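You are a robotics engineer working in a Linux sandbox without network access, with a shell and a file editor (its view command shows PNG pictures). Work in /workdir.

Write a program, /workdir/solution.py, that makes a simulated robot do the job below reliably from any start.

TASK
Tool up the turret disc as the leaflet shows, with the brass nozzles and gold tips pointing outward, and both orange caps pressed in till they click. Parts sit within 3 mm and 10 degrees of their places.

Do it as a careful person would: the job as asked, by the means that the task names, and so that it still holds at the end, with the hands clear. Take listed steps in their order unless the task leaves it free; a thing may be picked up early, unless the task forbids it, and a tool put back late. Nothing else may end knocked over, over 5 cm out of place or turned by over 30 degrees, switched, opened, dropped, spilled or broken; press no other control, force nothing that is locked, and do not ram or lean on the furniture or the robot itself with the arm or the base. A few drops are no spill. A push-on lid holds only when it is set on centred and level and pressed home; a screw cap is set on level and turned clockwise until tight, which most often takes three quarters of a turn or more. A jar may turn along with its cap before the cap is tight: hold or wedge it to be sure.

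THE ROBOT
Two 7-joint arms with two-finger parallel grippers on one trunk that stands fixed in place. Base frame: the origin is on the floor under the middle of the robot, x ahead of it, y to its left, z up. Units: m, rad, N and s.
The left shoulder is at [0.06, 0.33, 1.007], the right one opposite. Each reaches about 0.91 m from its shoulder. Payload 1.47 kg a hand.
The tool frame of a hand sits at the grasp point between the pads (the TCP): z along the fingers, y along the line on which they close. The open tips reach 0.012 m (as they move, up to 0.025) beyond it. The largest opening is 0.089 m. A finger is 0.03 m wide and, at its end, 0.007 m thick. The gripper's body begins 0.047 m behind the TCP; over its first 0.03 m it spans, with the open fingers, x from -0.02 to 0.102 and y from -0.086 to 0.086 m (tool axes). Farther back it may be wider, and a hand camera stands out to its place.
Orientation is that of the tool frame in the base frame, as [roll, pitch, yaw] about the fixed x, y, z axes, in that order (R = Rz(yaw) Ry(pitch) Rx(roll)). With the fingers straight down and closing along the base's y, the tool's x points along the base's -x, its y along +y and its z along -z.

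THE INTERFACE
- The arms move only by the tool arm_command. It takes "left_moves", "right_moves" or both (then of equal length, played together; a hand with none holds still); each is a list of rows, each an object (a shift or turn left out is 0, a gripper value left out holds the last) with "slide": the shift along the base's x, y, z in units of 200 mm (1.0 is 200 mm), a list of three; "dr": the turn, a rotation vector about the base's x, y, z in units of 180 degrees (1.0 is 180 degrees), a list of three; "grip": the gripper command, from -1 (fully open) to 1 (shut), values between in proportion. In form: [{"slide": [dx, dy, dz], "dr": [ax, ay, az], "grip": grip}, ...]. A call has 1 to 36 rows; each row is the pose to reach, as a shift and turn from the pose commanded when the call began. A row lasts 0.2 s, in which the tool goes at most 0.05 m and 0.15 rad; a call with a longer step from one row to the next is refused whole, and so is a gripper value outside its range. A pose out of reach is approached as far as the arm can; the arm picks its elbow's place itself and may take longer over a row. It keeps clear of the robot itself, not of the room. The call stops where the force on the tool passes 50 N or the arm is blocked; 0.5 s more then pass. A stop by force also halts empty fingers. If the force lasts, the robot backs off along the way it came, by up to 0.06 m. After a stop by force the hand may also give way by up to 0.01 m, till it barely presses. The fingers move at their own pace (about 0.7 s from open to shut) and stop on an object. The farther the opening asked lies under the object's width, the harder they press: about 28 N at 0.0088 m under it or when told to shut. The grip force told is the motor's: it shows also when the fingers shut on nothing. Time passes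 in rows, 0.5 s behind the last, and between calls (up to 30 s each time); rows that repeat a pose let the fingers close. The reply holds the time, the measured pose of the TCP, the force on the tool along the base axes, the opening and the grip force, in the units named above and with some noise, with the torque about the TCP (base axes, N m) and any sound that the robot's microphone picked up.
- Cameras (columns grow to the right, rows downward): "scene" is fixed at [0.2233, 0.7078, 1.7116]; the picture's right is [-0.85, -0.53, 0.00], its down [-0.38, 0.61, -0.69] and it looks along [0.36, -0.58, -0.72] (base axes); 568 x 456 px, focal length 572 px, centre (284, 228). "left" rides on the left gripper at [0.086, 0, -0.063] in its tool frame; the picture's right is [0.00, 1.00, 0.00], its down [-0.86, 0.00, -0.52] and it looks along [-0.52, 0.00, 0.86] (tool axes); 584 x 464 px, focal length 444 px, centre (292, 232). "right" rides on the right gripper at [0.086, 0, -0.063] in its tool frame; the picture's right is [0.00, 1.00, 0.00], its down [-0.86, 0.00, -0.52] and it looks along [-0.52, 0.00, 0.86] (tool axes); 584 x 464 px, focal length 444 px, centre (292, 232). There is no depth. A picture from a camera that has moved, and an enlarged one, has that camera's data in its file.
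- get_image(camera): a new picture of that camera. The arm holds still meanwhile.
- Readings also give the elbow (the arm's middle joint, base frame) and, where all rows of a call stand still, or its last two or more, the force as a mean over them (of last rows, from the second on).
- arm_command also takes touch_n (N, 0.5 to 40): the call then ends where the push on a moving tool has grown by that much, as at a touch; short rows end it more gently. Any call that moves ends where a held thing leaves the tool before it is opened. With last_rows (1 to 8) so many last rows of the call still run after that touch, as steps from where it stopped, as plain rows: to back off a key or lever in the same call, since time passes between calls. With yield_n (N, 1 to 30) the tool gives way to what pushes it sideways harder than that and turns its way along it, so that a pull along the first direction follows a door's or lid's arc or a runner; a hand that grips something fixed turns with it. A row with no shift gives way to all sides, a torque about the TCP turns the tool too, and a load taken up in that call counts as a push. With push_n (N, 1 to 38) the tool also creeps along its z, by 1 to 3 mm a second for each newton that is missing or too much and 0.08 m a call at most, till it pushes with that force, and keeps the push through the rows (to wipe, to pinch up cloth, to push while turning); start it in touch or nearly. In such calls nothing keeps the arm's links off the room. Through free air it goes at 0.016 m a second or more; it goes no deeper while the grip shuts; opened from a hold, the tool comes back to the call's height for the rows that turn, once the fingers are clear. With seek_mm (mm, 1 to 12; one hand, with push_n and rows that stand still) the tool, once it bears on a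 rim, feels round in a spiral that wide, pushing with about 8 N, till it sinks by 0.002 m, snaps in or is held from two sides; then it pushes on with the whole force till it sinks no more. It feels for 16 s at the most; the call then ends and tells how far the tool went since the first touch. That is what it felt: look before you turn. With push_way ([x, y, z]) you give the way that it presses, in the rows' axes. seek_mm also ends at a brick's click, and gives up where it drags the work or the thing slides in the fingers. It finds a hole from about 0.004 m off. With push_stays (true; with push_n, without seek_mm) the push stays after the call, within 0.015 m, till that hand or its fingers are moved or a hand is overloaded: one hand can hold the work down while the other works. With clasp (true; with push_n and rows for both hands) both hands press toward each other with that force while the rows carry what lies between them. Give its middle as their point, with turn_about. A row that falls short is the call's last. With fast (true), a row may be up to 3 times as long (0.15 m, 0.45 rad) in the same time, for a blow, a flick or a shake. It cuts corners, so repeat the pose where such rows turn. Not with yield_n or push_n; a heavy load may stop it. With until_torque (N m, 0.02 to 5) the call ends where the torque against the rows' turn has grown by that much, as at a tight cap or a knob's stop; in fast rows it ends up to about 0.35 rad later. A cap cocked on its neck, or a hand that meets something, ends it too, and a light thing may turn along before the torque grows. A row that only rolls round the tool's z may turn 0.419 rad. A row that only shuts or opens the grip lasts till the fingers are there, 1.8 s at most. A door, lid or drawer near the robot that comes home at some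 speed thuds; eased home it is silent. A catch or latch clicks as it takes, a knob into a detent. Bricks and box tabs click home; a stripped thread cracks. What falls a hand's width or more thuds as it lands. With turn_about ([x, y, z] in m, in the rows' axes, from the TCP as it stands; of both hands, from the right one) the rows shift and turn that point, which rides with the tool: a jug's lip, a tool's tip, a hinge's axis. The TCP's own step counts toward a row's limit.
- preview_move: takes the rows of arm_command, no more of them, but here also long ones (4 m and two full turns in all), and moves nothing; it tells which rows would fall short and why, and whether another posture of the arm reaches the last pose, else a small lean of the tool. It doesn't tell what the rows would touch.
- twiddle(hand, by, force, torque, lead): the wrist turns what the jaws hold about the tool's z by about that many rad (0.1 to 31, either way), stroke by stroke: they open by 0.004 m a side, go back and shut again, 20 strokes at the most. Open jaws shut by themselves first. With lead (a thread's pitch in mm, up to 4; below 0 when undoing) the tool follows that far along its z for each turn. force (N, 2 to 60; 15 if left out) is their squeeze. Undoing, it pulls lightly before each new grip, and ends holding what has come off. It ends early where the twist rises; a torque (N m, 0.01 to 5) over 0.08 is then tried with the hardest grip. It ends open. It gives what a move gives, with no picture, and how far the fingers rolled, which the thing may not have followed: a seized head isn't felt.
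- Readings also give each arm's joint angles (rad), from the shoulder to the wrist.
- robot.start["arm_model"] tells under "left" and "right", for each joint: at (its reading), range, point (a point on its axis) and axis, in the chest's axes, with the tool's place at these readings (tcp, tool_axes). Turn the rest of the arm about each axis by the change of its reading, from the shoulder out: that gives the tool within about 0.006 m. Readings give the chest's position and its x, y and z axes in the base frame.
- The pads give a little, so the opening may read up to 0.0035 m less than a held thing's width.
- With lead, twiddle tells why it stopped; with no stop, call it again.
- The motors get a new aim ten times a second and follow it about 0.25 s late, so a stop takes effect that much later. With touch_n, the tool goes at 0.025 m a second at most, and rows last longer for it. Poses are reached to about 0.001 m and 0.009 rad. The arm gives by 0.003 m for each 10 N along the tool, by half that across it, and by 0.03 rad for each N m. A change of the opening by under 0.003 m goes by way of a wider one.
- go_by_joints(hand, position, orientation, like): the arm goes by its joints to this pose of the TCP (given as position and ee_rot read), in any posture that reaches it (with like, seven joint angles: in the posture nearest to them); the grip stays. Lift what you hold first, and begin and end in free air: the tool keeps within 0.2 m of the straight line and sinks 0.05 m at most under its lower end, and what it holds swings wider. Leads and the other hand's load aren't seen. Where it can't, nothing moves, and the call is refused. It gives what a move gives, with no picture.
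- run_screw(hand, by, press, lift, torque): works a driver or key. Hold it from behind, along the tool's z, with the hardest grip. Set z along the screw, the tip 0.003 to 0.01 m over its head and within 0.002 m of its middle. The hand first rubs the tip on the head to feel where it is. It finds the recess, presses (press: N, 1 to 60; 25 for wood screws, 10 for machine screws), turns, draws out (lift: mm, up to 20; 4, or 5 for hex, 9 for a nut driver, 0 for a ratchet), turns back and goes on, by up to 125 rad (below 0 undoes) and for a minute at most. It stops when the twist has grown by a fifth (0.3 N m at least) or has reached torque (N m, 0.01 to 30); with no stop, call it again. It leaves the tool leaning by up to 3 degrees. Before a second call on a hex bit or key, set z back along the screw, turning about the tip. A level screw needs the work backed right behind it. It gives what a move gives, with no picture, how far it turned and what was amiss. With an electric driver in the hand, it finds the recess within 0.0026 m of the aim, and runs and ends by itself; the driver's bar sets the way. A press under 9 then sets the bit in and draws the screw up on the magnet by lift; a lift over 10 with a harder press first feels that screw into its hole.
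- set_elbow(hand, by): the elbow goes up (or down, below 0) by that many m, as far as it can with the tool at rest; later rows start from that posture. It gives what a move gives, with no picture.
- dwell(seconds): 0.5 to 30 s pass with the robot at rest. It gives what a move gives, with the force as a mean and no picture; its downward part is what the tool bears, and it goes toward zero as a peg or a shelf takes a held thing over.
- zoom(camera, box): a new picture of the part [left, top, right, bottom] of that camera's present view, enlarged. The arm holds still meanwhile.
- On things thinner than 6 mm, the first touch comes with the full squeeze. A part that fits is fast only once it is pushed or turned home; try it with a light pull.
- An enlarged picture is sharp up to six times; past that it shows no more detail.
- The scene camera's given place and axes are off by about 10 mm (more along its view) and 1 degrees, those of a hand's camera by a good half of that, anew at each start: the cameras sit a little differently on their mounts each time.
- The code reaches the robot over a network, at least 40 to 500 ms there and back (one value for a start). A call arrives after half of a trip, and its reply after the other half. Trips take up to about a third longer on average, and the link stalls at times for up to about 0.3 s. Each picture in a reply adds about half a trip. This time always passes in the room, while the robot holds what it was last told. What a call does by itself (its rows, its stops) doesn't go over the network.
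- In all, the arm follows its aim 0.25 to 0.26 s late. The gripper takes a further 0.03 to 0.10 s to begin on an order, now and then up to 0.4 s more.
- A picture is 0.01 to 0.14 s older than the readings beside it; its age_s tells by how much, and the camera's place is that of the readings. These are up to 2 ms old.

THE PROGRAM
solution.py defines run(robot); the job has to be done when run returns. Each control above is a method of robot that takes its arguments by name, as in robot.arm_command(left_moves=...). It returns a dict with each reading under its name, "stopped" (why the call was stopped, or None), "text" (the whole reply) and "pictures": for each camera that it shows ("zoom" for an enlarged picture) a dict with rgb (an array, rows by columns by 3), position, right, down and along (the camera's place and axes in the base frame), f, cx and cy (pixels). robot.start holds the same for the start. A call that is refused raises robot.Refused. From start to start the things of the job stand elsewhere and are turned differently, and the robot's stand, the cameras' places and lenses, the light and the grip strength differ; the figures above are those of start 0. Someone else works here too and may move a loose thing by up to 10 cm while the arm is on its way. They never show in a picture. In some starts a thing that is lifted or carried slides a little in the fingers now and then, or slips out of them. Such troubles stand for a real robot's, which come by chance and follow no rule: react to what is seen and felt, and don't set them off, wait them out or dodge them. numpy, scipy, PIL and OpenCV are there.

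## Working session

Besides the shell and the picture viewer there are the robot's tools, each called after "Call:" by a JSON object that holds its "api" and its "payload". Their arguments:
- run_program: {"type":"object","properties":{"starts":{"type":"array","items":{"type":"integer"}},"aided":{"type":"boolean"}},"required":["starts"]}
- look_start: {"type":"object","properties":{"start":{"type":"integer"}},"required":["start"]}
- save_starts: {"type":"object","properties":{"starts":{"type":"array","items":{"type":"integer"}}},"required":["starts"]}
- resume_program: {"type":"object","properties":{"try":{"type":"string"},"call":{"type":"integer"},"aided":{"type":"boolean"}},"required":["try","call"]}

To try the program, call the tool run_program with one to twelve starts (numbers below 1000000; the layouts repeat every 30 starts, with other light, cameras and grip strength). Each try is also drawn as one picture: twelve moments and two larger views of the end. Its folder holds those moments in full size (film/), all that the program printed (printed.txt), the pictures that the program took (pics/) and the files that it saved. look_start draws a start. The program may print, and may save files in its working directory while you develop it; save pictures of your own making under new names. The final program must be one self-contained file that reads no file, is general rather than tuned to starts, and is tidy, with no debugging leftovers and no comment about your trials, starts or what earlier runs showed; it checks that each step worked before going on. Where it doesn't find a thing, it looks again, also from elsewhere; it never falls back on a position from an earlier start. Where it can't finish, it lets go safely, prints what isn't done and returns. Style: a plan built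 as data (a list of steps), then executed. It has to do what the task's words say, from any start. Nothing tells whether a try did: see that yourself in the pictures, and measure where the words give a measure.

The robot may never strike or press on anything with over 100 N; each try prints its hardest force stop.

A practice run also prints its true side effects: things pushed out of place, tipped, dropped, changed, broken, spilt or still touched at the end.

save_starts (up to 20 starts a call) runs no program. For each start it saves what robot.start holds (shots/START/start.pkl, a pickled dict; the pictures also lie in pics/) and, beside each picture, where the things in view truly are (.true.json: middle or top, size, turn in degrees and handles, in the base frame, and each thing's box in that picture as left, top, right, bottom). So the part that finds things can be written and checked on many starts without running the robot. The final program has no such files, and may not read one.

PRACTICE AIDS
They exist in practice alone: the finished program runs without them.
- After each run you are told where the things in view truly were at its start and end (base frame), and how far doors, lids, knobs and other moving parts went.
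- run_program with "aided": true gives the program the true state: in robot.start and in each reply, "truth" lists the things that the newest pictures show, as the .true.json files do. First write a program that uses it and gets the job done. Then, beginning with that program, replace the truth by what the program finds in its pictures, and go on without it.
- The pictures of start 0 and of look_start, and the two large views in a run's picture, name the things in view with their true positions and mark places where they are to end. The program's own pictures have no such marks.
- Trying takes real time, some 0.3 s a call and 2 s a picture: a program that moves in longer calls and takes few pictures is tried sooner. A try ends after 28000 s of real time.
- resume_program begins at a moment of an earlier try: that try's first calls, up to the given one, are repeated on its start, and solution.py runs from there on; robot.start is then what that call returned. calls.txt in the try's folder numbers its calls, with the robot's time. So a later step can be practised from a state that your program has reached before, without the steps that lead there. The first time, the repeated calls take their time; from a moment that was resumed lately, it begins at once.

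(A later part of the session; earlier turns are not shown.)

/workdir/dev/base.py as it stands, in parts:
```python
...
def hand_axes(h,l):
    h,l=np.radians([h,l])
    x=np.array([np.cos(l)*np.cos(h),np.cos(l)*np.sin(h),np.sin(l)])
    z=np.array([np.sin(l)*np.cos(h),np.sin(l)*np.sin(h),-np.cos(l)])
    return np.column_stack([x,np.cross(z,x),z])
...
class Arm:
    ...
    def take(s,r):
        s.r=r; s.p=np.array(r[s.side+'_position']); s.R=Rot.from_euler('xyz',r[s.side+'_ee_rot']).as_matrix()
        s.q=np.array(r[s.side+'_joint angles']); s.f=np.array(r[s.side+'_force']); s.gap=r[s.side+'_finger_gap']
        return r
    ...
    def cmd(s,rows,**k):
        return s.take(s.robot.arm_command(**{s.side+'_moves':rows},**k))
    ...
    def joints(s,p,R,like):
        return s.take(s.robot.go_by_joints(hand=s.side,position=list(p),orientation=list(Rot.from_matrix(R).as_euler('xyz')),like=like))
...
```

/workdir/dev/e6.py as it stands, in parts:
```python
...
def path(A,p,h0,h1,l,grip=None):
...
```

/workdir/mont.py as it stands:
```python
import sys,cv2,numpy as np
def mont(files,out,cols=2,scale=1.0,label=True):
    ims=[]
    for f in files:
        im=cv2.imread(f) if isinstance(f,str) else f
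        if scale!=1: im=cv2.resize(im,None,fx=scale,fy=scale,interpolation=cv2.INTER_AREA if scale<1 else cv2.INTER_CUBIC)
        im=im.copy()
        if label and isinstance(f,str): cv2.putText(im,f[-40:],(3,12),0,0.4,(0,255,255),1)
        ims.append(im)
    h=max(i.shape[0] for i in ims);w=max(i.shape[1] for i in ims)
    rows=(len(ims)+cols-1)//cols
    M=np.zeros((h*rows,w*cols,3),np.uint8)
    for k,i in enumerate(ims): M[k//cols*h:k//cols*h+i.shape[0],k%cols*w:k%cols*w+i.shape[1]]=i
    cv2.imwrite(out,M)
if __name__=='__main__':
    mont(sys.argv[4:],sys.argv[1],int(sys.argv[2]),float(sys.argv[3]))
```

View /workdir/pics/m1.png

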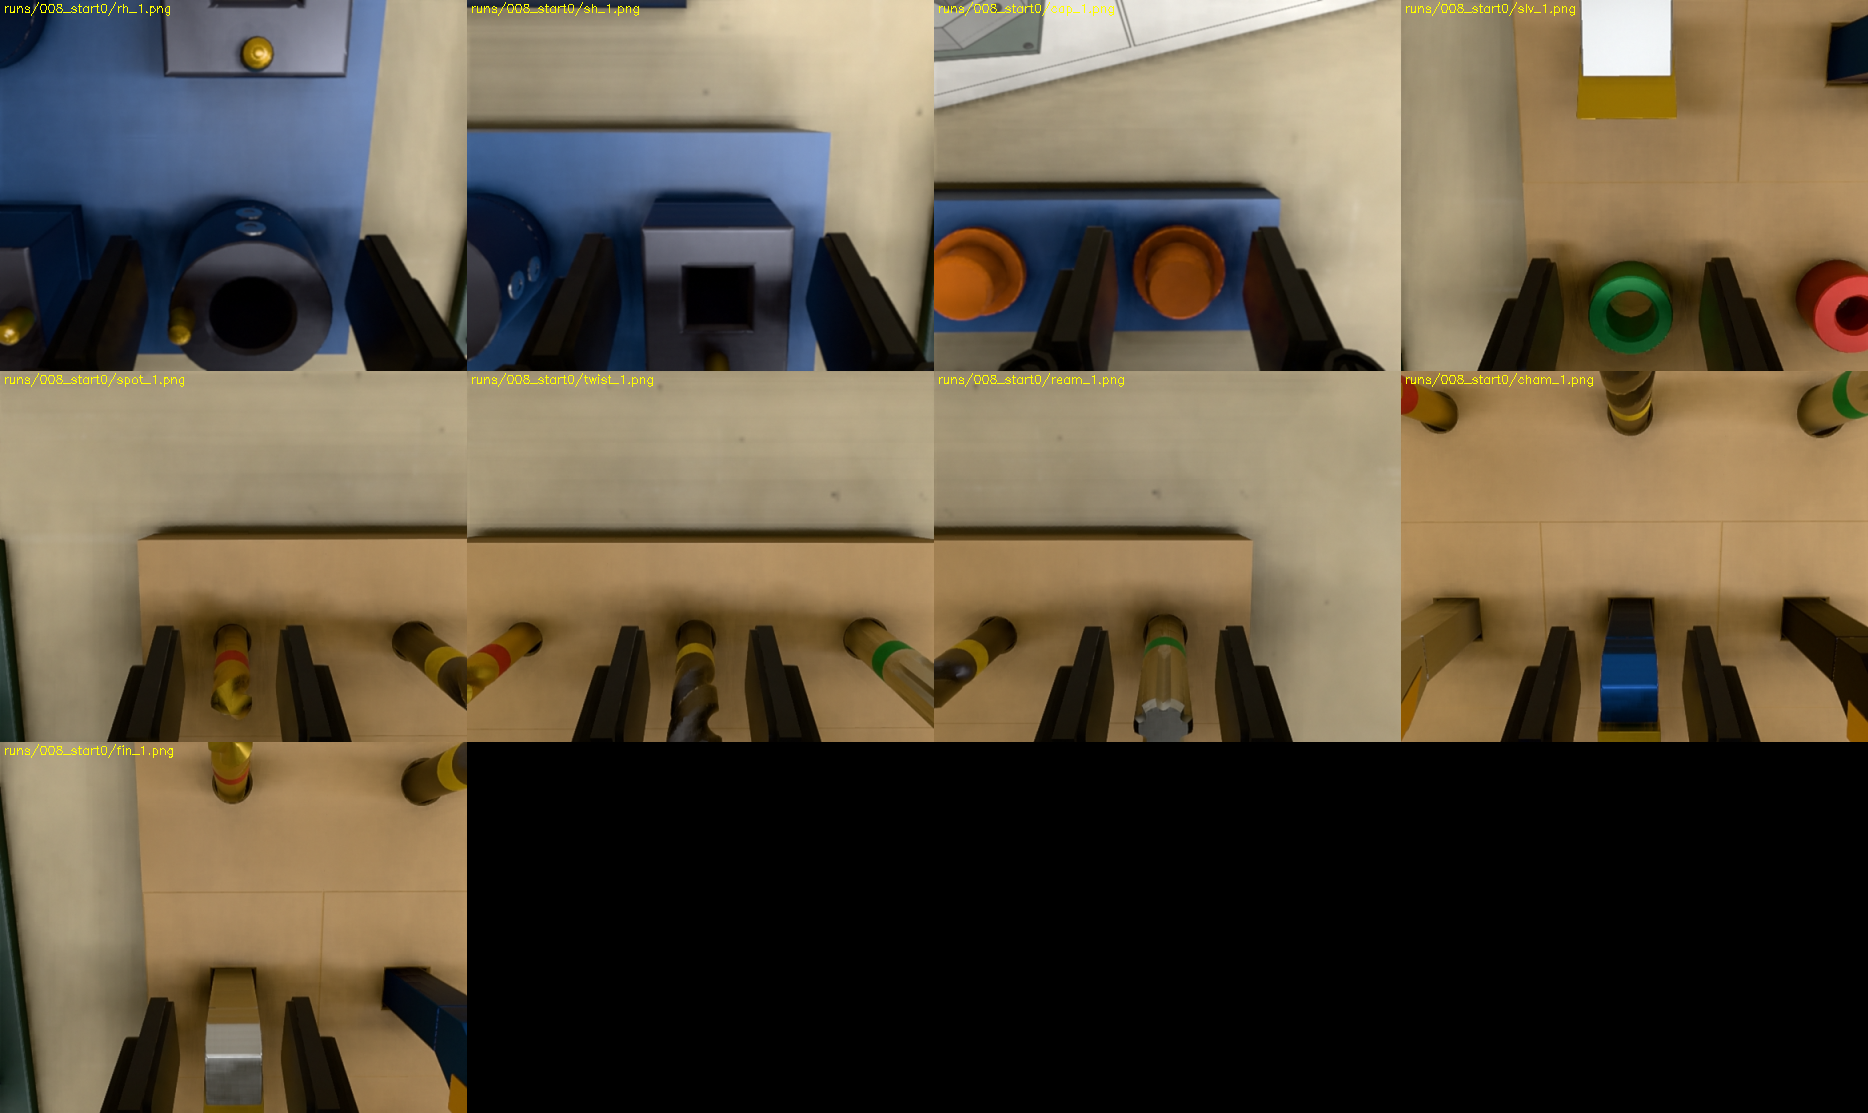

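View /workdir/pics/m2.png

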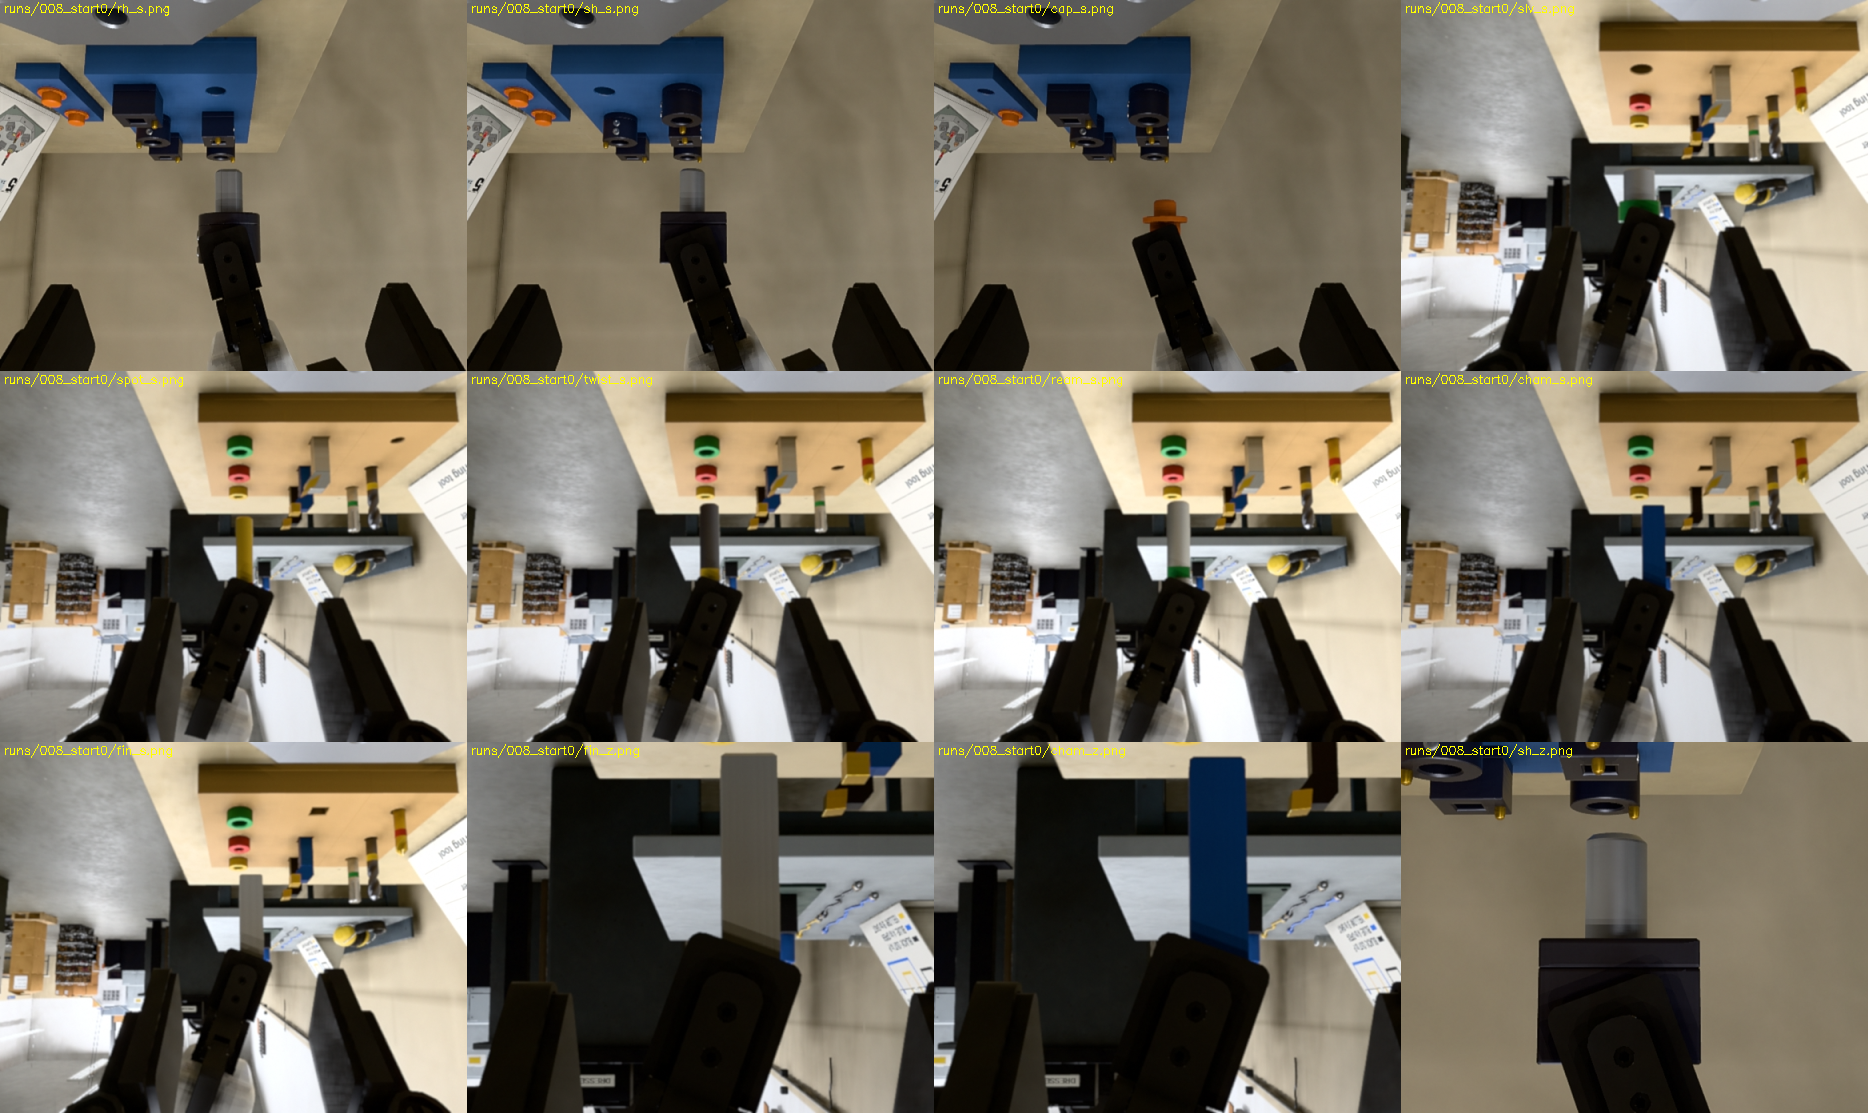

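```bash
cd /workdir; for s in 1 2 3 4; do echo "#### $s"; grep -E "^==|truth|LOST|STOP|^ in|^ seek|^ over" runs/010_start$s/printed.txt | awk '{ if ($1=="==") printf("\n%s ",$2); else if ($1=="truth") {sub(/.*\[/,"[");printf("TR %s ",$0)} else if ($1=="in"||$1=="seek"||$1=="over") {match($0,/d \[[^]]*\]/); printf("%s %s ",$1,substr($0,RSTART+2,RLENGTH-2))} else printf("%s ",$1)}'; echo; done
```

```text
#### 1

A over [-0.4 -0.5 36. ] TR [-0.6  0.5  0. ] -180.0 0 in [0.6 0.  0.2] 
E over [-0.3  0.5 35. ] TR [-0.2  0.   2. ] 135.0 0 in [-0.5  0.5 26.9] seek [-1.3  1.3 -2.4] 
B over [ 0.1  0.5 35.9] TR [-1.7 -0.1 -0.9] 45.0 0 in [ 1.5 -1.2  0.7] 
D over [ 0.9  0.4 38.2] TR [4.1 0.5 1.8] 0.0 0 in [ 0.5  0.1 27.9] seek [-2.1 -0.1 -2.2] 
C over [ 0.3  0.1 38. ] TR [ 0.9 -0.4 -0. ] -45.0 1 in [-0.5  0.5  0. ] 
F over [-0.7  1.4 38. ] TR [ 0.3 -0.7  1. ] -135.0 0 in [-1.6 -0.8 27.5] seek [-2.7 -0.6 -0.9] 
cap3 over [-1.  -1.  17.5] TR [-63.9 -24.  -18.5] 135.0 0 in [ 0.2 -0.6  1.2] 
cap7 over [-0.5 -1.2 15.7] TR [-0.4  0.2  0.3] 150.0 1 in [ 0.8 -0.1  1.6] 
red over [-2.   0.4 28.1] TR [ 1.  -0.2 -0.1] -90.0 1 in [-0.2  0.1 -0.1] 
yel over [-1.6 -0.1 26.8] TR [-1.  -0.5 -0.8] -90.0 0 in [ 0.8 -0.1  0.3] 
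grn over [ 0.   0.7 27.6] TR [-0.7 -0.1 -1.6] -89.0 1 in [ 0.1 -0.2  1.6] 
spot over [-1.6 -0.4 46.2] TR [0.5 0.2 0.8] -70.0 0 in [ 0.4  0.3 -0.3] 
twist over [ 0.3  0.7 47.2] TR [0.3 0.7 0.8] -60.0 1 in [ 0.4 -0.1 -0.7] 
ream over [-0.7 -0.3 44.5] TR [-0.9 -0.   0.5] -71.0 0 in [ 0.   0.3 -0.7] 
rough over [ 0.9  0.6 31.1] TR [-5.3  5.6 -0.1] 135.0 1 in [ 1.1  0.8 24.4] seek [ 0.6  0.8 -0. ] 
cham over [-2.6  2.2 31. ] TR [-2.8 -3.6  0. ] -135.0 0 in [ 0.7 -0.1  0.6] 
fin PATH over [-1.2  0.4 30.5] LOST 
#### 2

A over [ 0.4  1.5 37.4] TR [-0.3 -0.5 -0.4] -180.0 0 in [ 0.4 -0.6  1. ] 
E over [ 0.3  2.4 38.5] TR [-0.7  0.2  0.5] 135.0 1 in [-0.6  1.2 27.3] seek [-1.8  1.1 -0.7] 
B over [-0.8  0.2 37.1] TR [-2.8  0.2 -1.1] 45.0 3 in [ 2.5 -1.4  1.1] 
D over [-0.7  1.  38.4] TR [ 5.7  0.1 -0.4] 0.0 0 in [-1.7  0.9 30.4] seek [-3.1 -0.3  0. ] 
C over [ 0.9  0.1 36.2] TR [-0.5  0.3 -1.2] -45.0 0 in [ 0.8 -0.4  1.3] 
F over [-0.5  1.5 35.6] TR [ 0.1  0.3 -3.6] -135.0 1 in [-0.8 -0.3 33.2] seek [-1.  -2.1  3.5] 
cap3 over [ 0.7  1.  15.7] TR [ 62.3 -27.1 -16.7] 45.0 0 in [0.2 0.2 1.1] 
cap7 over [-0.7 -0.1 17.8] TR [-1.4  1.1 -0.8] 150.0 0 in [ 0.8 -0.6  2.2] 
red over [-1.4  1.3 27.8] TR [-1.7 -0.3 -0.8] -90.0 0 in [ 1.2 -0.   1.2] 
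yel over [-0.6 -0.2 26.8] TR [-0.8  0.4 -1.8] -91.0 0 in [-0.   0.5  1.4] 
grn over [ 0.9  0.1 26.1] TR [ 0.5 -0.5  0.9] -90.0 0 in [ 0.5 -0.4 -0.9] 
spot over [ 0.3 -0.1 46. ] TR [-1.3  0.1  2. ] -70.0 0 in [-0.   0.3 -1.2] 
twist over [ 0.2  0.6 44.2] TR [-0.7 -0.2 -0.2] -69.0 0 in [ 0.7 -0.2  0.8] 
ream over [-1.4 -0.8 46. ] TR [-1.4 -0.8  0. ] -69.0 0 in [0.6 1.1 0.1] 
rough over [-0.3  1.  31.3] TR [-4.2  4.4  1.7] 135.0 0 in [ 0.3  1.  -0.7] 
cham over [ 0.1 -0.4 30.8] TR [-6.4 -5.9  2.2] -135.0 0 in [ 0.1  0.6 -1.2] 
fin PATH over [ 0.1 -0.4 29.6] LOST 
#### 3

A over [ 1.6  1.  34.8] TR [-0.5 -0.1 -0.8] -180.0 0 in [-0.4 -0.3  0.6] 
E over [ 0.9  0.5 38.1] TR [-2.3  1.9  3.9] 135.0 0 in [ 0.2 -0.6 -3.7] 
B over [ 1.1 -0.5 37.8] TR [ 0.2 -0.1 -1.8] 45.0 1 in [ 0.1 -0.2  1.2] 
D over [ 2.   1.6 35.9] TR [ 2.  -0.7  0.1] 0.0 0 in [ 0.5 -0.9 -0.2] 
C over [ 0.8  2.  37.2] TR [ 1.5 -0.4 -1.2] -45.0 0 in [-0.5  0.4  1.5] 
F over [ 1.4 -1.5 36.7] TR [0.2 0.  2.3] -135.0 0 in [ 2.9 -0.7 29.9] seek [-1.1 -2.1 -2.1] 
cap3 over [ 0.1 -0.5 15.9] TR [ 3.8 -1.5 -0.9] 160.0 1 in [-0.  -0.1 11.3] 
cap7 over [-0.9  1.  17.3] TR [ 3.  -2.   0.7] 150.0 1 in [-1.  -0.1  0.7] 
red over [ 1.6 -0.1 28. ] TR [ 1.4  0.1 -1. ] -90.0 0 in [ 1.  -0.7 21.9] seek [-1.  -0.9  1.1] 
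yel over [-1.6  0.8 25.6] TR [1.2 0.4 1.4] -90.0 0 in [ 0.4  1.7 19.4] seek [-0.3 -0.2 -1.5] 
grn over [ 2.9  0.9 28.3] TR [ 2.4  0.8 -1.3] -90.0 0 in [ 1.9  0.6 23.1] seek [-2.3 -0.4  0.2] 
spot over [-1.7  1.4 45.1] TR [-1.3 -0.4  2.9] -70.0 0 in [-1.2  2.9 37.8] seek [ 2.6  1.2 -2.1] 
twist over [-1.8 -2.4 48.1] TR [-0.7 -0.2  0.9] -60.0 0 in [-1.1 -2.  39.7] seek [ 2.5 -3.2 -0.7] 
ream over [ 1.6 -3.5 43. ] TR [-2.4 -0.8  0. ] -70.0 0 in [ 1.5 -2.5 40.5] seek [1.6 2.1 0.2] 
rough over [-0.7 -2.4 31.2] TR [-5.8  5.6  0.8] 135.0 0 in [ 0.2  0.9 -0.8] 
cham over [-2.3 -2.2 33.3] TR [-4.2 -5.2  0.7] -135.0 1 in [-0.2  0.9  0.1] 
fin over [ 0.8  0.4 33. ] TR [-0.7 -0.4  0. ] 0.0 12 in [-0.8  1.  24.8] seek [ -8.8  -1.6 -29.7] 
#### 4

A over [-0.2  1.7 36.9] TR [0.1 0.2 1.1] -180.0 1 in [-0.2  0.2 -0.8] 
E over [ 0.4  0.7 36.7] TR [ 0.1  0.7 -0.7] 135.0 0 in [-0.4  0.4 29.9] seek [-1.9  1.3 -0.2] 
B over [ 0.  -2.2 37.7] TR [ 1.3 -0.3  1.3] 45.0 1 in [-0.3  0.4 -1. ] 
D over [-1.7 -0.  35.9] TR [ 1.6 -0.   0.1] 0.0 0 in [ 0.9 -0.2  0.4] 
C over [ 0.6 -1.  35.8] TR [-0.2  0.5 -0.8] -46.0 0 in [ 0.1 -0.6  0.9] 
F over [-1.3  0.8 38.4] TR [-0.2 -0.2 -2.4] -135.0 1 in [-1.  -1.7 31.2] seek [-1.2 -2.   2.2] 
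cap3 over [-0.6 -0.2 16.2] TR [-64.4 -24.9 -17.2] 134.0 0 in [-1.1  0.1  2.1] 
cap7 over [-0.5 -0.7 17.8] TR [-1.4  0.8  0.2] 150.0 0 in [ 0.4 -0.6  1. ] 
red over [-0.7 -0.7 26.8] TR [-1.3 -0.2  0.2] -91.0 0 in [ 1.1  0.7 -0.2] 
yel over [ 2.  -0.3 27. ] TR [ 0.5 -0.4 -2. ] -90.0 0 in [ 1.4  0.7 21.3] seek [-1.  -2.1  1.2] 
grn over [-0.2  0.2 26.6] TR [ 1.4  0.3 -2.6] -90.0 1 in [-0.5  0.6 23.2] seek [-1.9 -0.5  2.7] 
spot over [-0.9 -2.7 46.7] TR [-1.1 -0.3 -0.7] -70.0 0 in [ 0.3 -3.  41.6] seek [ 2.2 -0.4  1.6] 
twist over [-1.1  0.5 45.4] TR [-0.5 -0.4 -1.4] -60.0 0 in [ 1.1 -0.4  2.1] 
ream over [ 0.1 -0.9 44.6] TR [ 0.2 -0.5  0.4] -69.0 0 in [ 0.  -0.1 -0.1] 
rough over [ 0.4 -0.4 30.2] TR [-5.8  4.8  1.8] 135.0 1 in [ 0.2  0.7 -0.5] 
cham over [ 1.1  0.9 32.2] TR [-4.5 -4.3  0.8] -135.0 0 in [ 1.3  0.3 22.4] seek [-4.5  0.4 -1.5] 
fin PATH over [-0.6  1.  31.6] LOST 
```

```bash
cd /workdir; for s in 1 3; do echo "#### $s"; grep -E "^==|truth|LOST|STOP|^ down|^ shut|^ up|^ over" runs/010_start$s/printed.txt | cut -c1-130 | sed -n 1,200p | awk '{ if ($1=="==") printf("\n%s ",$2); else if ($1=="truth") {sub(/.*\[/,"[");printf("TR %s ",$0)} else if ($1=="down"||$1=="shut"||$1=="over"||$1=="up") {match($0,/d \[[^]]*\]/); printf("%s %s ",$1,substr($0,RSTART+2,RLENGTH-2))} else printf("%s ",$1)}'; echo; done; sed -n 1,30p runs/010_start3/calls.txt | cut -c1-250; python - <<'E'
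import pickle
s=pickle.load(open('/workdir/shots/3/start.pkl','rb'))
print(s['text'][:3000]); print(list(s))
E
```

```text
#### 1

A down [ 0.3 -0.5  0.1] shut [ 0.3 -0.5  0.3] up [  1.4   0.6 103.4] over [-0.4 -0.5 36. ] TR [-0.6  0.5  0. ] -180.0 0 
E down [-1.8 -1.2 -2.9] shut [-1.8 -0.9 -2.6] up [  2.7  -1.3 102.7] over [-0.3  0.5 35. ] TR [-0.2  0.   2. ] 135.0 0 
B down [0.9 0.1 0.5] shut [1.  0.2 0.7] up [  0.6   0.2 103.4] over [ 0.1  0.5 35.9] TR [-1.7 -0.1 -0.9] 45.0 0 
D down [-0.2  2.1 -2.6] shut [ 0.   2.1 -2.4] up [  0.4  -0.1 103.5] over [ 0.9  0.4 38.2] TR [4.1 0.5 1.8] 0.0 0 
C down [-0.5 -2.4 -0.4] shut [-0.3 -1.5  0.1] up [ -0.4   0.9 102.1] over [ 0.3  0.1 38. ] TR [ 0.9 -0.4 -0. ] -45.0 1 
F down [ 1.3  0.5 -0.5] shut [-0.4  0.1 -0.3] up [  2.8  -1.2 102.5] over [-0.7  1.4 38. ] TR [ 0.3 -0.7  1. ] -135.0 0 
cap3 down [ 0.5  1.9 -1.4] shut [ 0.7  1.  -0.2] up [ -1.4   0.2 102.1] over [-1.  -1.  17.5] TR [-63.9 -24.  -18.5] 135.0 0 
cap7 down [ 0.7 -1.1 -0.1] shut [ 0.9 -0.8  0.6] up [ -0.1   0.1 104. ] over [-0.5 -1.2 15.7] TR [-0.4  0.2  0.3] 150.0 1 
red down [-1.  -0.7 -0.3] shut [-1.  -0.7 -0.1] up [  1.8   0.4 134.8] over [-2.   0.4 28.1] TR [ 1.  -0.2 -0.1] -90.0 1 
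yel down [ 1.4 -0.1 -0.1] shut [ 1.4 -0.1  0. ] up [ -0.6   1.  135.6] over [-1.6 -0.1 26.8] TR [-1.  -0.5 -0.8] -90.0 0 
grn down [-1.   1.5  0.8] shut [-0.1  1.1  2. ] up [  0.2  -0.  133.6] over [ 0.   0.7 27.6] TR [-0.7 -0.1 -1.6] -89.0 1 
spot down [-0.9  0.7 -0.5] shut [-0.8  0.7 -0.3] up [ -0.3   1.7 150.7] over [-1.6 -0.4 46.2] TR [0.5 0.2 0.8] -70.0 0 
twist down [-0.7 -1.  -0.9] shut [-0.6 -0.9 -0.5] up [  1.7  -0.1 150.6] over [ 0.3  0.7 47.2] TR [0.3 0.7 0.8] -60.0 1 
ream down [ 0.9  1.3 -0.9] shut [ 0.9  1.1 -0.6] up [  0.5  -0.4 150.8] over [-0.7 -0.3 44.5] TR [-0.9 -0.   0.5] -71.0 0 
rough down [ 0.9 -1.1 -0. ] shut [ 1.  -1.1  0.3] up [  0.3  -0.9 136.3] over [ 0.9  0.6 31.1] TR [-5.3  5.6 -0.1] 135.0 1 
cham down [-2.  -1.  -0.2] shut [-1.9 -0.9  0.1] up [  1.3   0.4 137.7] over [-2.6  2.2 31. ] TR [-2.8 -3.6  0. ] -135.0 0 
fin down [ 0.3 -1.5  1.5] shut [ 0.3 -1.5  0.9] up [ 0.5  0.9 34.8] PATH over [-1.2  0.4 30.5] LOST 
#### 3

A down [-0.7 -1.3  0.3] shut [-0.8 -1.2  0.7] up [ -0.4  -0.2 102.7] over [ 1.6  1.  34.8] TR [-0.5 -0.1 -0.8] -180.0 0 
E down [ 1.  -0.1 -4.1] shut [ 1.1 -0.1 -4. ] up [  1.1   0.7 104.7] over [ 0.9  0.5 38.1] TR [-2.3  1.9  3.9] 135.0 0 
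B down [0.1 0.6 0.4] shut [0.2 0.2 1.5] up [ -0.4  -1.4 100.4] over [ 1.1 -0.5 37.8] TR [ 0.2 -0.1 -1.8] 45.0 1 
D down [-0.7 -1.  -0.6] shut [-0.4 -0.8 -0.3] up [  0.5   2.2 104.2] over [ 2.   1.6 35.9] TR [ 2.  -0.7  0.1] 0.0 0 
C down [-1.1 -0.7  1.2] shut [-1.  -0.6  1.3] up [  1.7   0.3 102.8] over [ 0.8  2.  37.2] TR [ 1.5 -0.4 -1.2] -45.0 0 
F down [ 1.4 -0.1 -2.1] shut [-0.3  0.1 -2. ] up [  2.2   1.7 104.4] over [ 1.4 -1.5 36.7] TR [0.2 0.  2.3] -135.0 0 
cap3 down [-3.4 -1.5  0.3] shut [-3.4 -1.4  0.6] up [ 0.5  0.7 99.2] over [ 0.1 -0.5 15.9] TR [ 3.8 -1.5 -0.9] 160.0 1 
cap7 down [-3.6 -0.3 -0.8] shut [-3.6 -0.3 -0.8] up [  1.8  -0.2 105.3] over [-0.9  1.  17.3] TR [ 3.  -2.   0.7] 150.0 1 
red down [-1.4 -0.4  1.2] shut [-1.4 -0.4  1.3] up [ -0.9   2.  136. ] over [ 1.6 -0.1 28. ] TR [ 1.4  0.1 -1. ] -90.0 0 
yel down [-0.2 -2.4 -2.4] shut [-0.5 -2.1 -1.4] up [  0.8   0.4 130.8] over [-1.6  0.8 25.6] TR [1.2 0.4 1.4] -90.0 0 
grn down [-2.4 -0.3  0.8] shut [-2.3 -0.2  1. ] up [  0.9   2.  133.3] over [ 2.9  0.9 28.3] TR [ 2.4  0.8 -1.3] -90.0 0 
spot down [ 1.7  2.2 -2.2] shut [ 1.7  1.2 -2.2] up [ -1.5   0.2 152.9] over [-1.7  1.4 45.1] TR [-1.3 -0.4  2.9] -70.0 0 
twist down [ 0.5  0.8 -0.5] shut [ 0.5  0.7 -0.3] up [ -0.1  -0.6 149.7] over [-1.8 -2.4 48.1] TR [-0.7 -0.2  0.9] -60.0 0 
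ream down [ 2.5 -1.1  0.4] shut [ 2.5 -0.9  0.4] up [ -1.5   1.2 150. ] over [ 1.6 -3.5 43. ] TR [-2.4 -0.8  0. ] -70.0 0 
rough down [ 1.6  3.3 -0.5] shut [ 1.6  1.6 -0.9] up [ -2.8  -0.5 136.8] over [-0.7 -2.4 31.2] TR [-5.8  5.6  0.8] 135.0 0 
cham down [-0.6  4.2  0.5] shut [-0.5  1.8  0.2] up [  0.2   1.  136.5] over [-2.3 -2.2 33.3] TR [-4.2 -5.2  0.7] -135.0 1 
fin down [-1.2 -0.6  0.7] shut [-1.1 -0.4  1.1] up [ 0.5 -0.2 35. ] over [ 0.8  0.4 33. ] TR [-0.7 -0.4  0. ] 0.0 12 
1 3.6 s go_by_joints
2 7.3 s go_by_joints
3 9.3 s arm_command
4 11.5 s arm_command
5 12.9 s arm_command
6 15.4 s arm_command
7 18.8 s arm_command
8 20.6 s arm_command
9 20.8 s get_image
10 24.0 s arm_command
11 25.2 s arm_command
12 27.2 s arm_command
13 29.6 s arm_command
14 31.8 s arm_command
15 33.2 s arm_command
16 35.9 s arm_command
17 38.1 s arm_command
18 39.9 s arm_command
19 40.0 s get_image
20 43.1 s arm_command
21 44.4 s arm_command
22 46.6 s arm_command
23 49.4 s arm_command
24 51.6 s arm_command
25 53.3 s arm_command
26 55.7 s arm_command
27 58.1 s arm_command
28 59.9 s arm_command
29 60.0 s get_image
30 63.3 s arm_command
time: 0.0
left_position: [0.3463, 0.6103, 1.0912]
left_ee_rot: [3.141, 0.0, 3.142]
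left_force: [0.7, 0.0, 0.3]
left_wrist_torque: [-0.03, -0.04, 0.02]
left_finger_gap: 0.0891
left_grip_force: 0.2
left_joint angles: [-0.937, -0.264, 0.138, 1.957, 0.037, 1.447, 2.334]
left_elbow: [0.0523, 0.3025, 1.3024]
right_position: [0.4462, -0.6724, 1.0494]
right_ee_rot: [3.142, 0.0, -3.142]
right_force: [-0.3, 0.5, 0.2]
right_wrist_torque: [0.01, -0.02, -0.03]
right_finger_gap: 0.089
right_grip_force: 0.1
right_joint angles: [-0.632, 0.127, -0.099, 1.651, 0.012, 1.363, 2.407]
right_elbow: [0.1292, -0.3877, 1.2898]
chest position: [0.0001, -0.0001, 1.007]
chest axes: [[1.0, -0.0004, 0.0], [0.0004, 1.0, 0.0], [0.0, 0.0, 1.0]]
['stopped', 'text', 'time', 'left_position', 'left_ee_rot', 'left_force', 'left_wrist_torque', 'left_finger_gap', 'left_grip_force', 'left_joint angles', 'left_elbow', 'right_position', 'right_ee_rot', 'right_force', 'right_wrist_torque', 'right_finger_gap', 'right_grip_force', 'right_joint angles', 'right_elbow', 'chest position', 'chest axes', 'pictures', 'arm_model']
```

```bash
cd /workdir; grep -E "^==|^ shut" runs/010_start1/printed.txt | sed -E 's/.*gap ([0-9.]+) ([0-9.]+).*/\1 \2/' | tr '\n' ' '; cat > dev/e7.py <<'E'
def run(robot):
    rng=np.random.default_rng(1)
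    A=Arm(robot,'right')
    cp,cR=np.array([0.5,-0.36,1.05]),hand_axes(0,20)
    A.joints(cp,cR,[0,-0.2,0,1.9,0,1.0,0])
    f=open('o.txt','w')
    def err(): return np.r_[(A.p-cp)*1e3,Rot.from_matrix(A.R@cR.T).as_rotvec()*1e3].round(1)
    def mv(p,R,step=0.04,hold=1,**k):
        nonlocal cp,cR
        d=p-cp; w=Rot.from_matrix(R@cR.T).as_rotvec()
        n=int(max(1,np.ceil(np.linalg.norm(d)/step),np.ceil(np.linalg.norm(w)/0.13)))
        A.cmd([dict(slide=list(d*min(1,(i+1)/n)/0.2),dr=list(w*min(1,(i+1)/n)/np.pi)) for i in range(n+hold)],**k)
        cp,cR=p.copy(),R
    print('start',err(),file=f)
    for i in range(12):
        p=np.array([rng.uniform(.58,.75),rng.uniform(-.4,.05),0.99]); R=hand_axes(rng.uniform(-30,40),20)
        mv(p,R,hold=i%3); a=err(); t=A.r['time']
        A.take(robot.dwell(seconds=0.7)); b=err()
        mv(p-[0,0,0.05],R,step=0.015,hold=1); c=err()
        goal=cp.copy(); out=[]
        for j in range(3):
            mv(cp+goal-A.p,R,hold=1); out.append(((A.p-goal)*1e3).round(1))
        mv(cp-[0,0,0.008],R,step=0.004,hold=0,touch_n=8); out.append(((A.p-goal)*1e3).round(1))
        mv(cp-[0,0,0.02],R,step=0.004,hold=0,touch_n=8); out.append(((A.p-goal)*1e3).round(1))
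        print(i,'hold',i%3,t,'\n  move',a,'\n  dwell',b,'\n  down',c,'\n  corr',*out,err()[3:],file=f,flush=True)
        mv(cp+[0,0,0.07],R)
E
cat dev/base.py dev/e7.py > solution.py
```

```text
== A 0.0438 27.8 == E 0.0402 27.7 == B 0.0441 28.0 == D 0.0399 27.6 == C 0.0442 28.0 == F 0.0439 27.8 == cap3 0.0214 27.0 == cap7 0.0215 28.2 == red 0.0285 27.9 == yel 0.0284 27.8 == grn 0.0284 28.1 == spot 0.0122 27.8 == twist 0.0141 27.7 == ream 0.0159 27.8 == rough 0.017 27.9 == cham 0.0166 27.9 == fin 0.0174 28.0 
```

Call:
{"api": "run_program", "payload": {"starts": [3,0]}}

```text
start 3: the program ran to its end; ended at 153 s after 109 calls; force stops 0; side effects: none; picture: runs/011_start3/film.png
truly, at the start (base frame, m): round holder middle [0.598, 0.4, 0.781], turned 180.0 degrees; square holder middle [0.598, 0.318, 0.781], turned -90.0 degrees; round holder middle [0.598, 0.24, 0.781], turned 90.0 degrees; square holder middle [0.681, 0.4, 0.781], turned 180.0 degrees; round holder middle [0.683, 0.32, 0.781], turned 0.0 degrees; square holder middle [0.681, 0.24, 0.781], turned 180.0 degrees; spot drill middle [0.755, -0.245, 0.785], turned -90.0 degrees; yellow sleeve middle [0.585, -0.395, 0.768], turned -90.0 degrees; twist drill middle [0.755, -0.32, 0.8], turned -90.0 degrees; green sleeve middle [0.585, -0.245, 0.768], turned -90.0 degrees; reamer middle [0.755, -0.395, 0.793], turned -90.0 degrees; roughing tool middle [0.663, -0.395, 0.79], turned 180.0 degrees; finishing tool middle [0.663, -0.245, 0.79], turned 180.0 degrees; chamfering tool middle [0.663, -0.32, 0.79], turned 180.0 degrees; blanking cap middle [0.8, 0.355, 0.762], turned 180.0 degrees; blanking cap middle [0.8, 0.285, 0.762], turned 180.0 degrees
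truly, at the end (base frame, m): round holder middle [0.598, 0.4, 0.781], turned 180.0 degrees; square holder middle [0.598, 0.318, 0.781], turned -90.0 degrees; square holder middle [0.681, 0.4, 0.781], turned 180.0 degrees; round holder middle [0.683, 0.32, 0.781], turned 0.0 degrees; red sleeve middle [0.585, -0.32, 0.768], turned -90.0 degrees; spot drill middle [0.755, -0.245, 0.785], turned -90.0 degrees; yellow sleeve middle [0.585, -0.395, 0.768], turned -90.0 degrees; twist drill middle [0.755, -0.32, 0.8], turned -90.0 degrees; green sleeve middle [0.585, -0.245, 0.768], turned -90.0 degrees; reamer middle [0.755, -0.395, 0.793], turned -90.0 degrees; roughing tool middle [0.663, -0.395, 0.79], turned 180.0 degrees; finishing tool middle [0.663, -0.245, 0.79], turned 180.0 degrees; chamfering tool middle [0.663, -0.32, 0.79], turned 180.0 degrees; blanking cap middle [0.8, 0.355, 0.762], turned 180.0 degrees; station list middle [0.999, -0.239, 0.873], turned -74.0 degrees

start 0: the program ran to its end; ended at 156 s after 109 calls; force stops 0; side effects: none; picture: runs/011_start0/film.png
truly, at the start (base frame, m): round holder middle [0.597, 0.4, 0.781], turned -180.0 degrees; square holder middle [0.597, 0.318, 0.781], turned -90.0 degrees; round holder middle [0.598, 0.24, 0.781], turned 90.0 degrees; square holder middle [0.68, 0.4, 0.781], turned -180.0 degrees; round holder middle [0.682, 0.32, 0.781], turned 0.0 degrees; square holder middle [0.68, 0.24, 0.781], turned -180.0 degrees; red sleeve middle [0.585, -0.32, 0.768], turned -90.0 degrees; spot drill middle [0.755, -0.245, 0.785], turned -90.0 degrees; yellow sleeve middle [0.585, -0.395, 0.768], turned -90.0 degrees; twist drill middle [0.755, -0.32, 0.8], turned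 -90.0 degrees; green sleeve middle [0.585, -0.245, 0.768], turned -90.0 degrees; reamer middle [0.755, -0.395, 0.793], turned -90.0 degrees; roughing tool middle [0.663, -0.395, 0.79], turned -180.0 degrees; finishing tool middle [0.663, -0.245, 0.79], turned -180.0 degrees; chamfering tool middle [0.663, -0.32, 0.79], turned -180.0 degrees; blanking cap middle [0.8, 0.355, 0.762], turned 180.0 degrees
truly, at the end (base frame, m): round holder middle [0.597, 0.4, 0.781], turned -180.0 degrees; square holder middle [0.597, 0.318, 0.781], turned -90.0 degrees; round holder middle [0.598, 0.24, 0.781], turned 90.0 degrees; square holder middle [0.68, 0.4, 0.781], turned -180.0 degrees; round holder middle [0.682, 0.32, 0.781], turned 0.0 degrees; square holder middle [0.68, 0.24, 0.781], turned -180.0 degrees; red sleeve middle [0.585, -0.32, 0.768], turned -90.0 degrees; spot drill middle [0.755, -0.245, 0.785], turned -90.0 degrees; yellow sleeve middle [0.585, -0.395, 0.768], turned -90.0 degrees; twist drill middle [0.755, -0.32, 0.8], turned -90.0 degrees; green sleeve middle [0.585, -0.245, 0.768], turned -90.0 degrees; reamer middle [0.755, -0.395, 0.793], turned -90.0 degrees; roughing tool middle [0.663, -0.395, 0.79], turned -180.0 degrees; finishing tool middle [0.663, -0.245, 0.79], turned -180.0 degrees; chamfering tool middle [0.663, -0.32, 0.79], turned -180.0 degrees; blanking cap middle [0.8, 0.355, 0.762], turned 180.0 degrees
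```

```bash
cd /workdir; cat runs/011_start3/o.txt; echo; head -30 runs/011_start0/o.txt
```

```text
start [-0.1 -0.4 -0.1 -2.4  0.1  3.1]
0 hold 0 7.4 
  move [-1.5 -1.   3.9  0.7 -2.3 -1. ] 
  dwell [-1.5 -1.   3.8  0.7 -2.3 -1. ] 
  down [-1.4  1.1  1.3  0.7 -2.3 -1. ] 
  corr [ 1.2 -0.2 -0.9] [ 0.7 -1.2 -0.6] [-0.2  0.7  0.5] [-1.4 -0.  -8.1] [  0.4   0.7 -29.1] [ 0.7 -2.3 -1. ]
1 hold 1 20.9 
  move [-1.   0.5  0.5  3.3 -6.   0.6] 
  dwell [-1.   0.8  0.4  3.3 -4.   0.6] 
  down [-0.8 -0.2  1.4  3.3 -4.   0.6] 
  corr [ 0.2 -0.3 -0.4] [ 0.6  0.5 -0.4] [ 0.1 -0.5 -0.2] [-0.6 -1.6 -9.1] [ -0.4   0.4 -29.9] [ 3.3 -4.   0.6]
2 hold 2 32.5 
  move [ 0.8 -0.1  0.1 -0.9 -4.1  1.6] 
  dwell [ 0.8 -0.1  0.2 -0.9 -4.1  1.6] 
  down [-0.6 -0.6 -0.3 -0.9 -4.1  1.6] 
  corr [ 0.3 -0.   0. ] [-0.4  0.1  0.2] [-0.4  0.1  0.1] [-0.4  0.4 -8.7] [  0.1  -0.3 -27.9] [-0.9 -4.1  1.6]
3 hold 0 45.2 
  move [ 1.1 -1.2  0.2 -1.9 -4.2  3.2] 
  dwell [ 1.2 -1.3  0.1 -1.9 -4.2  3.2] 
  down [ 0.5 -0.2 -0.3 -1.9 -4.2  3.2] 
  corr [-0.4  0.1 -0.3] [-0.4  0.   1. ] [-0.2  0.1 -0.4] [ 0.1 -0.1 -7.8] [  1.5   0.  -28.5] [-1.9 -4.2  3.2]
4 hold 1 57.6 
  move [-1.6  1.1 -0.7  1.2 -2.1 -2.3] 
  dwell [-1.6  0.9 -1.   1.2 -2.1 -2.3] 
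  down [-1.   0.  -0.3  1.2 -2.1 -2.3] 
  corr [ 0.6 -0.2  0. ] [0.  1.  1.1] [ 0.5 -0.7 -0.1] [-0.7 -1.3 -8.9] [  0.7  -0.6 -28.3] [ 1.2 -2.1 -2.3]
5 hold 2 70.4 
  move [-0.3  0.8 -2.1  1.6  4.  -1.4] 
  dwell [-0.2  0.9 -2.   1.6  4.  -1.4] 
  down [ 0.1  0.7 -1.   1.6  4.  -1.4] 
  corr [0.2 0.5 0.1] [-0.2 -1.   0.4] [0.  0.2 0. ] [-0.7 -0.4 -7.6] [ -0.1  -2.  -28.1] [ 1.6  4.  -1.4]
6 hold 0 82.3 
  move [-0.4 -0.5 -1.2 -1.3  1.7  2.7] 
  dwell [-0.3 -0.4 -1.2 -1.3  1.7  0.7] 
  down [ 0.7  0.6 -0.3 -1.3  1.7  0.7] 
  corr [-0.2 -0.9 -0.3] [0.5 0.2 0.6] [-0.4  0.4 -0.7] [-1.1  0.3 -8.4] [ -1.3  -0.5 -28.5] [-1.3  1.7  0.7]
7 hold 1 94.0 
  move [-1.2 -0.6 -0.2 -2.3  2.  -2.8] 
  dwell [-1.3 -1.4 -0.3 -2.3  2.  -2.8] 
  down [-0.7 -0.8 -0.4 -0.7  3.3 -2.1] 
  corr [ 0.9 -0.  -0.1] [ 0.8 -0.  -0.2] [-0.9 -0.4  0.7] [-1.3 -0.4 -7.9] [ -0.2   0.6 -27.6] [-0.7  3.3 -4.1]
8 hold 2 106.2 
  move [-1.2 -1.6  1.   1.5  0.3  2.9] 
  dwell [-1.3 -1.5  0.6  1.5  0.3  2.9] 
  down [-0.7 -0.4  0.4  1.5  0.3  2.9] 
  corr [0.5 0.  0.3] [0.5 0.  0.5] [-0.6  0.7 -0.9] [  0.    0.7 -10.3] [  0.1  -0.8 -28.6] [1.5 0.3 2.9]
9 hold 0 118.8 
  move [-1.2  1.8  3.7  1.6 -1.2 -3.2] 
  dwell [-1.3  2.6  3.5  2.4 -0.6 -0.8] 
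  down [-0.3  0.8 -0.3  2.4 -0.6 -0.8] 
  corr [ 0.1 -0.7  0.9] [ 0.5  0.3 -0.5] [ 0.2 -0.5 -0.5] [-0.2 -1.2 -7.9] [ -0.3  -0.9 -27.6] [ 2.4 -0.6 -0.8]
10 hold 1 130.6 
  move [ 0.9 -0.3  0.5 -0.6 -0.1 -2.3] 
  dwell [ 0.8 -0.3  0.5 -0.6 -0.1 -1.3] 
  down [ 1.4 -1.9  0.3 -0.6 -0.1 -1.3] 
  corr [-0.5  0.2  0.1] [-0.4  0.1  0.1] [-0.1  1.  -0.8] [-0.8  0.2 -9. ] [  0.5   1.1 -28.1] [0.5 0.2 0.1]
11 hold 2 143.0 
  move [ 1.3  1.2 -0.3 -2.4  0.9  1.4] 
  dwell [ 1.3  1.2 -0.2 -1.8  0.  -0.6] 
  down [-1.2 -1.4  0.2 -1.8  0.  -0.6] 
  corr [ 0.6  0.6 -0.1] [0.5 0.7 0. ] [-0.2 -0.6  0. ] [-0.1 -0.5 -7.8] [  0.6  -1.4 -26.6] [-4.  -0.2 -1.3]

start [-0.1 -0.1  0.2 -1.5 -1.9 -0.5]
0 hold 0 6.6 
  move [ 0.6  0.4  0.1  0.4 -0.1 -1.4] 
  dwell [ 0.4  0.5 -0.2 -1.2 -1.6  0.3] 
  down [-0.3 -0.  -0.3 -1.2 -1.6  0.3] 
  corr [-0.4  0.1  0. ] [ 0.9 -0.1  0.1] [-0.4 -0.   0.2] [-0.1 -0.7 -8.3] [ -0.1   0.2 -28.1] [-1.2 -1.6  0.3]
1 hold 1 19.9 
  move [ 0.2  0.3 -0.4 -3.4 -1.9  2.2] 
  dwell [ 0.2  0.6 -0.4 -3.4 -1.9  2.2] 
  down [-0.1  0.5 -1.1 -3.4 -1.9  2.2] 
  corr [ 0.5 -0.3  1.4] [-0.2  0.4  0.2] [ 0.5 -0.4 -0.8] [-0.6 -0.3 -8.7] [ -0.2  -0.4 -29.1] [-3.4 -1.9  2.2]
2 hold 2 32.1 
  move [-0.7 -0.5  1.   3.3  0.6  0.4] 
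  dwell [-0.7 -0.6  0.8  3.   2.5  0.4] 
  down [-0.1  0.3  0.4  3.   2.5  0.4] 
  corr [-0.1  0.2 -0.8] [ 0.5 -0.7  0.6] [-0.2  0.2  0.5] [-0.   0.5 -8.7] [ -0.1   0.7 -28.2] [3.  2.5 0.4]
3 hold 0 44.6 
  move [ 0.1 -0.8  1.  -0.1 -2.  -5. ] 
  dwell [-0.2 -0.3  1.1  1.5  0.3 -2.3] 
  down [-0.3 -0.7 -0.1  1.5  0.3 -2.3] 
  corr [0.2 0.5 0.1] [ 0.6 -0.2  0.1] [-0.7  0.3  0. ] [-0.5  0.3 -7.7] [ -1.    0.2 -28.2] [ 1.5  0.3 -2.3]
4 hold 1 56.8 
  move [-0.4 -0.2 -0.9  0.4  0.   5.3] 
  dwell [-0.2 -0.2 -0.8  0.4  0.   5.3] 
  down [-0.1  0.   0.1  0.4  0.  -1.7] 
  corr [-0.2  0.  -0.1] [-0.2  0.  -0.1] [-0.2  0.  -0.1] [ 0.9 -0.1 -8.6] [  0.4   0.3 -27.6] [-1.5  0.3 -2.4]
5 hold 2 70.2 
  move [-0.1 -0.4 -0.5  2.4 -0.  -3. ] 
  dwell [-0.1 -0.3 -0.5  0.6  0.  -3.7] 
  down [ 0.1  0.5 -0.4  2.4 -0.  -3. ] 
```

```bash
cd /workdir; d=runs/007_start0; python mont.py pics/m1.png 3 1 $d/r_t0.png $d/r_t1.png $d/r_t2.png $d/r_t3.png $d/r_t4.png $d/fingx_20.png; python - <<'E'
import cv2,sys
sys.path.insert(0,'/workdir')
from mont import mont
a=cv2.imread('/workdir/runs/008_start0/slv_s.png')[40:220,260:584]
b=cv2.imread('/workdir/runs/008_start0/slv_z.png')
c=cv2.imread('/workdir/runs/008_start0/cap_z.png')
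d=cv2.imread('/workdir/runs/008_start0/rh_z.png')
mont([cv2.resize(a,None,fx=1.8,fy=1.8,interpolation=cv2.INTER_CUBIC),b,c,d,cv2.imread('/workdir/runs/008_start0/twist_z.png'),cv2.imread('/workdir/runs/007_start0/fing_20.png')],'/workdir/pics/m2.png',3)
E
```

```text
(no output)
```

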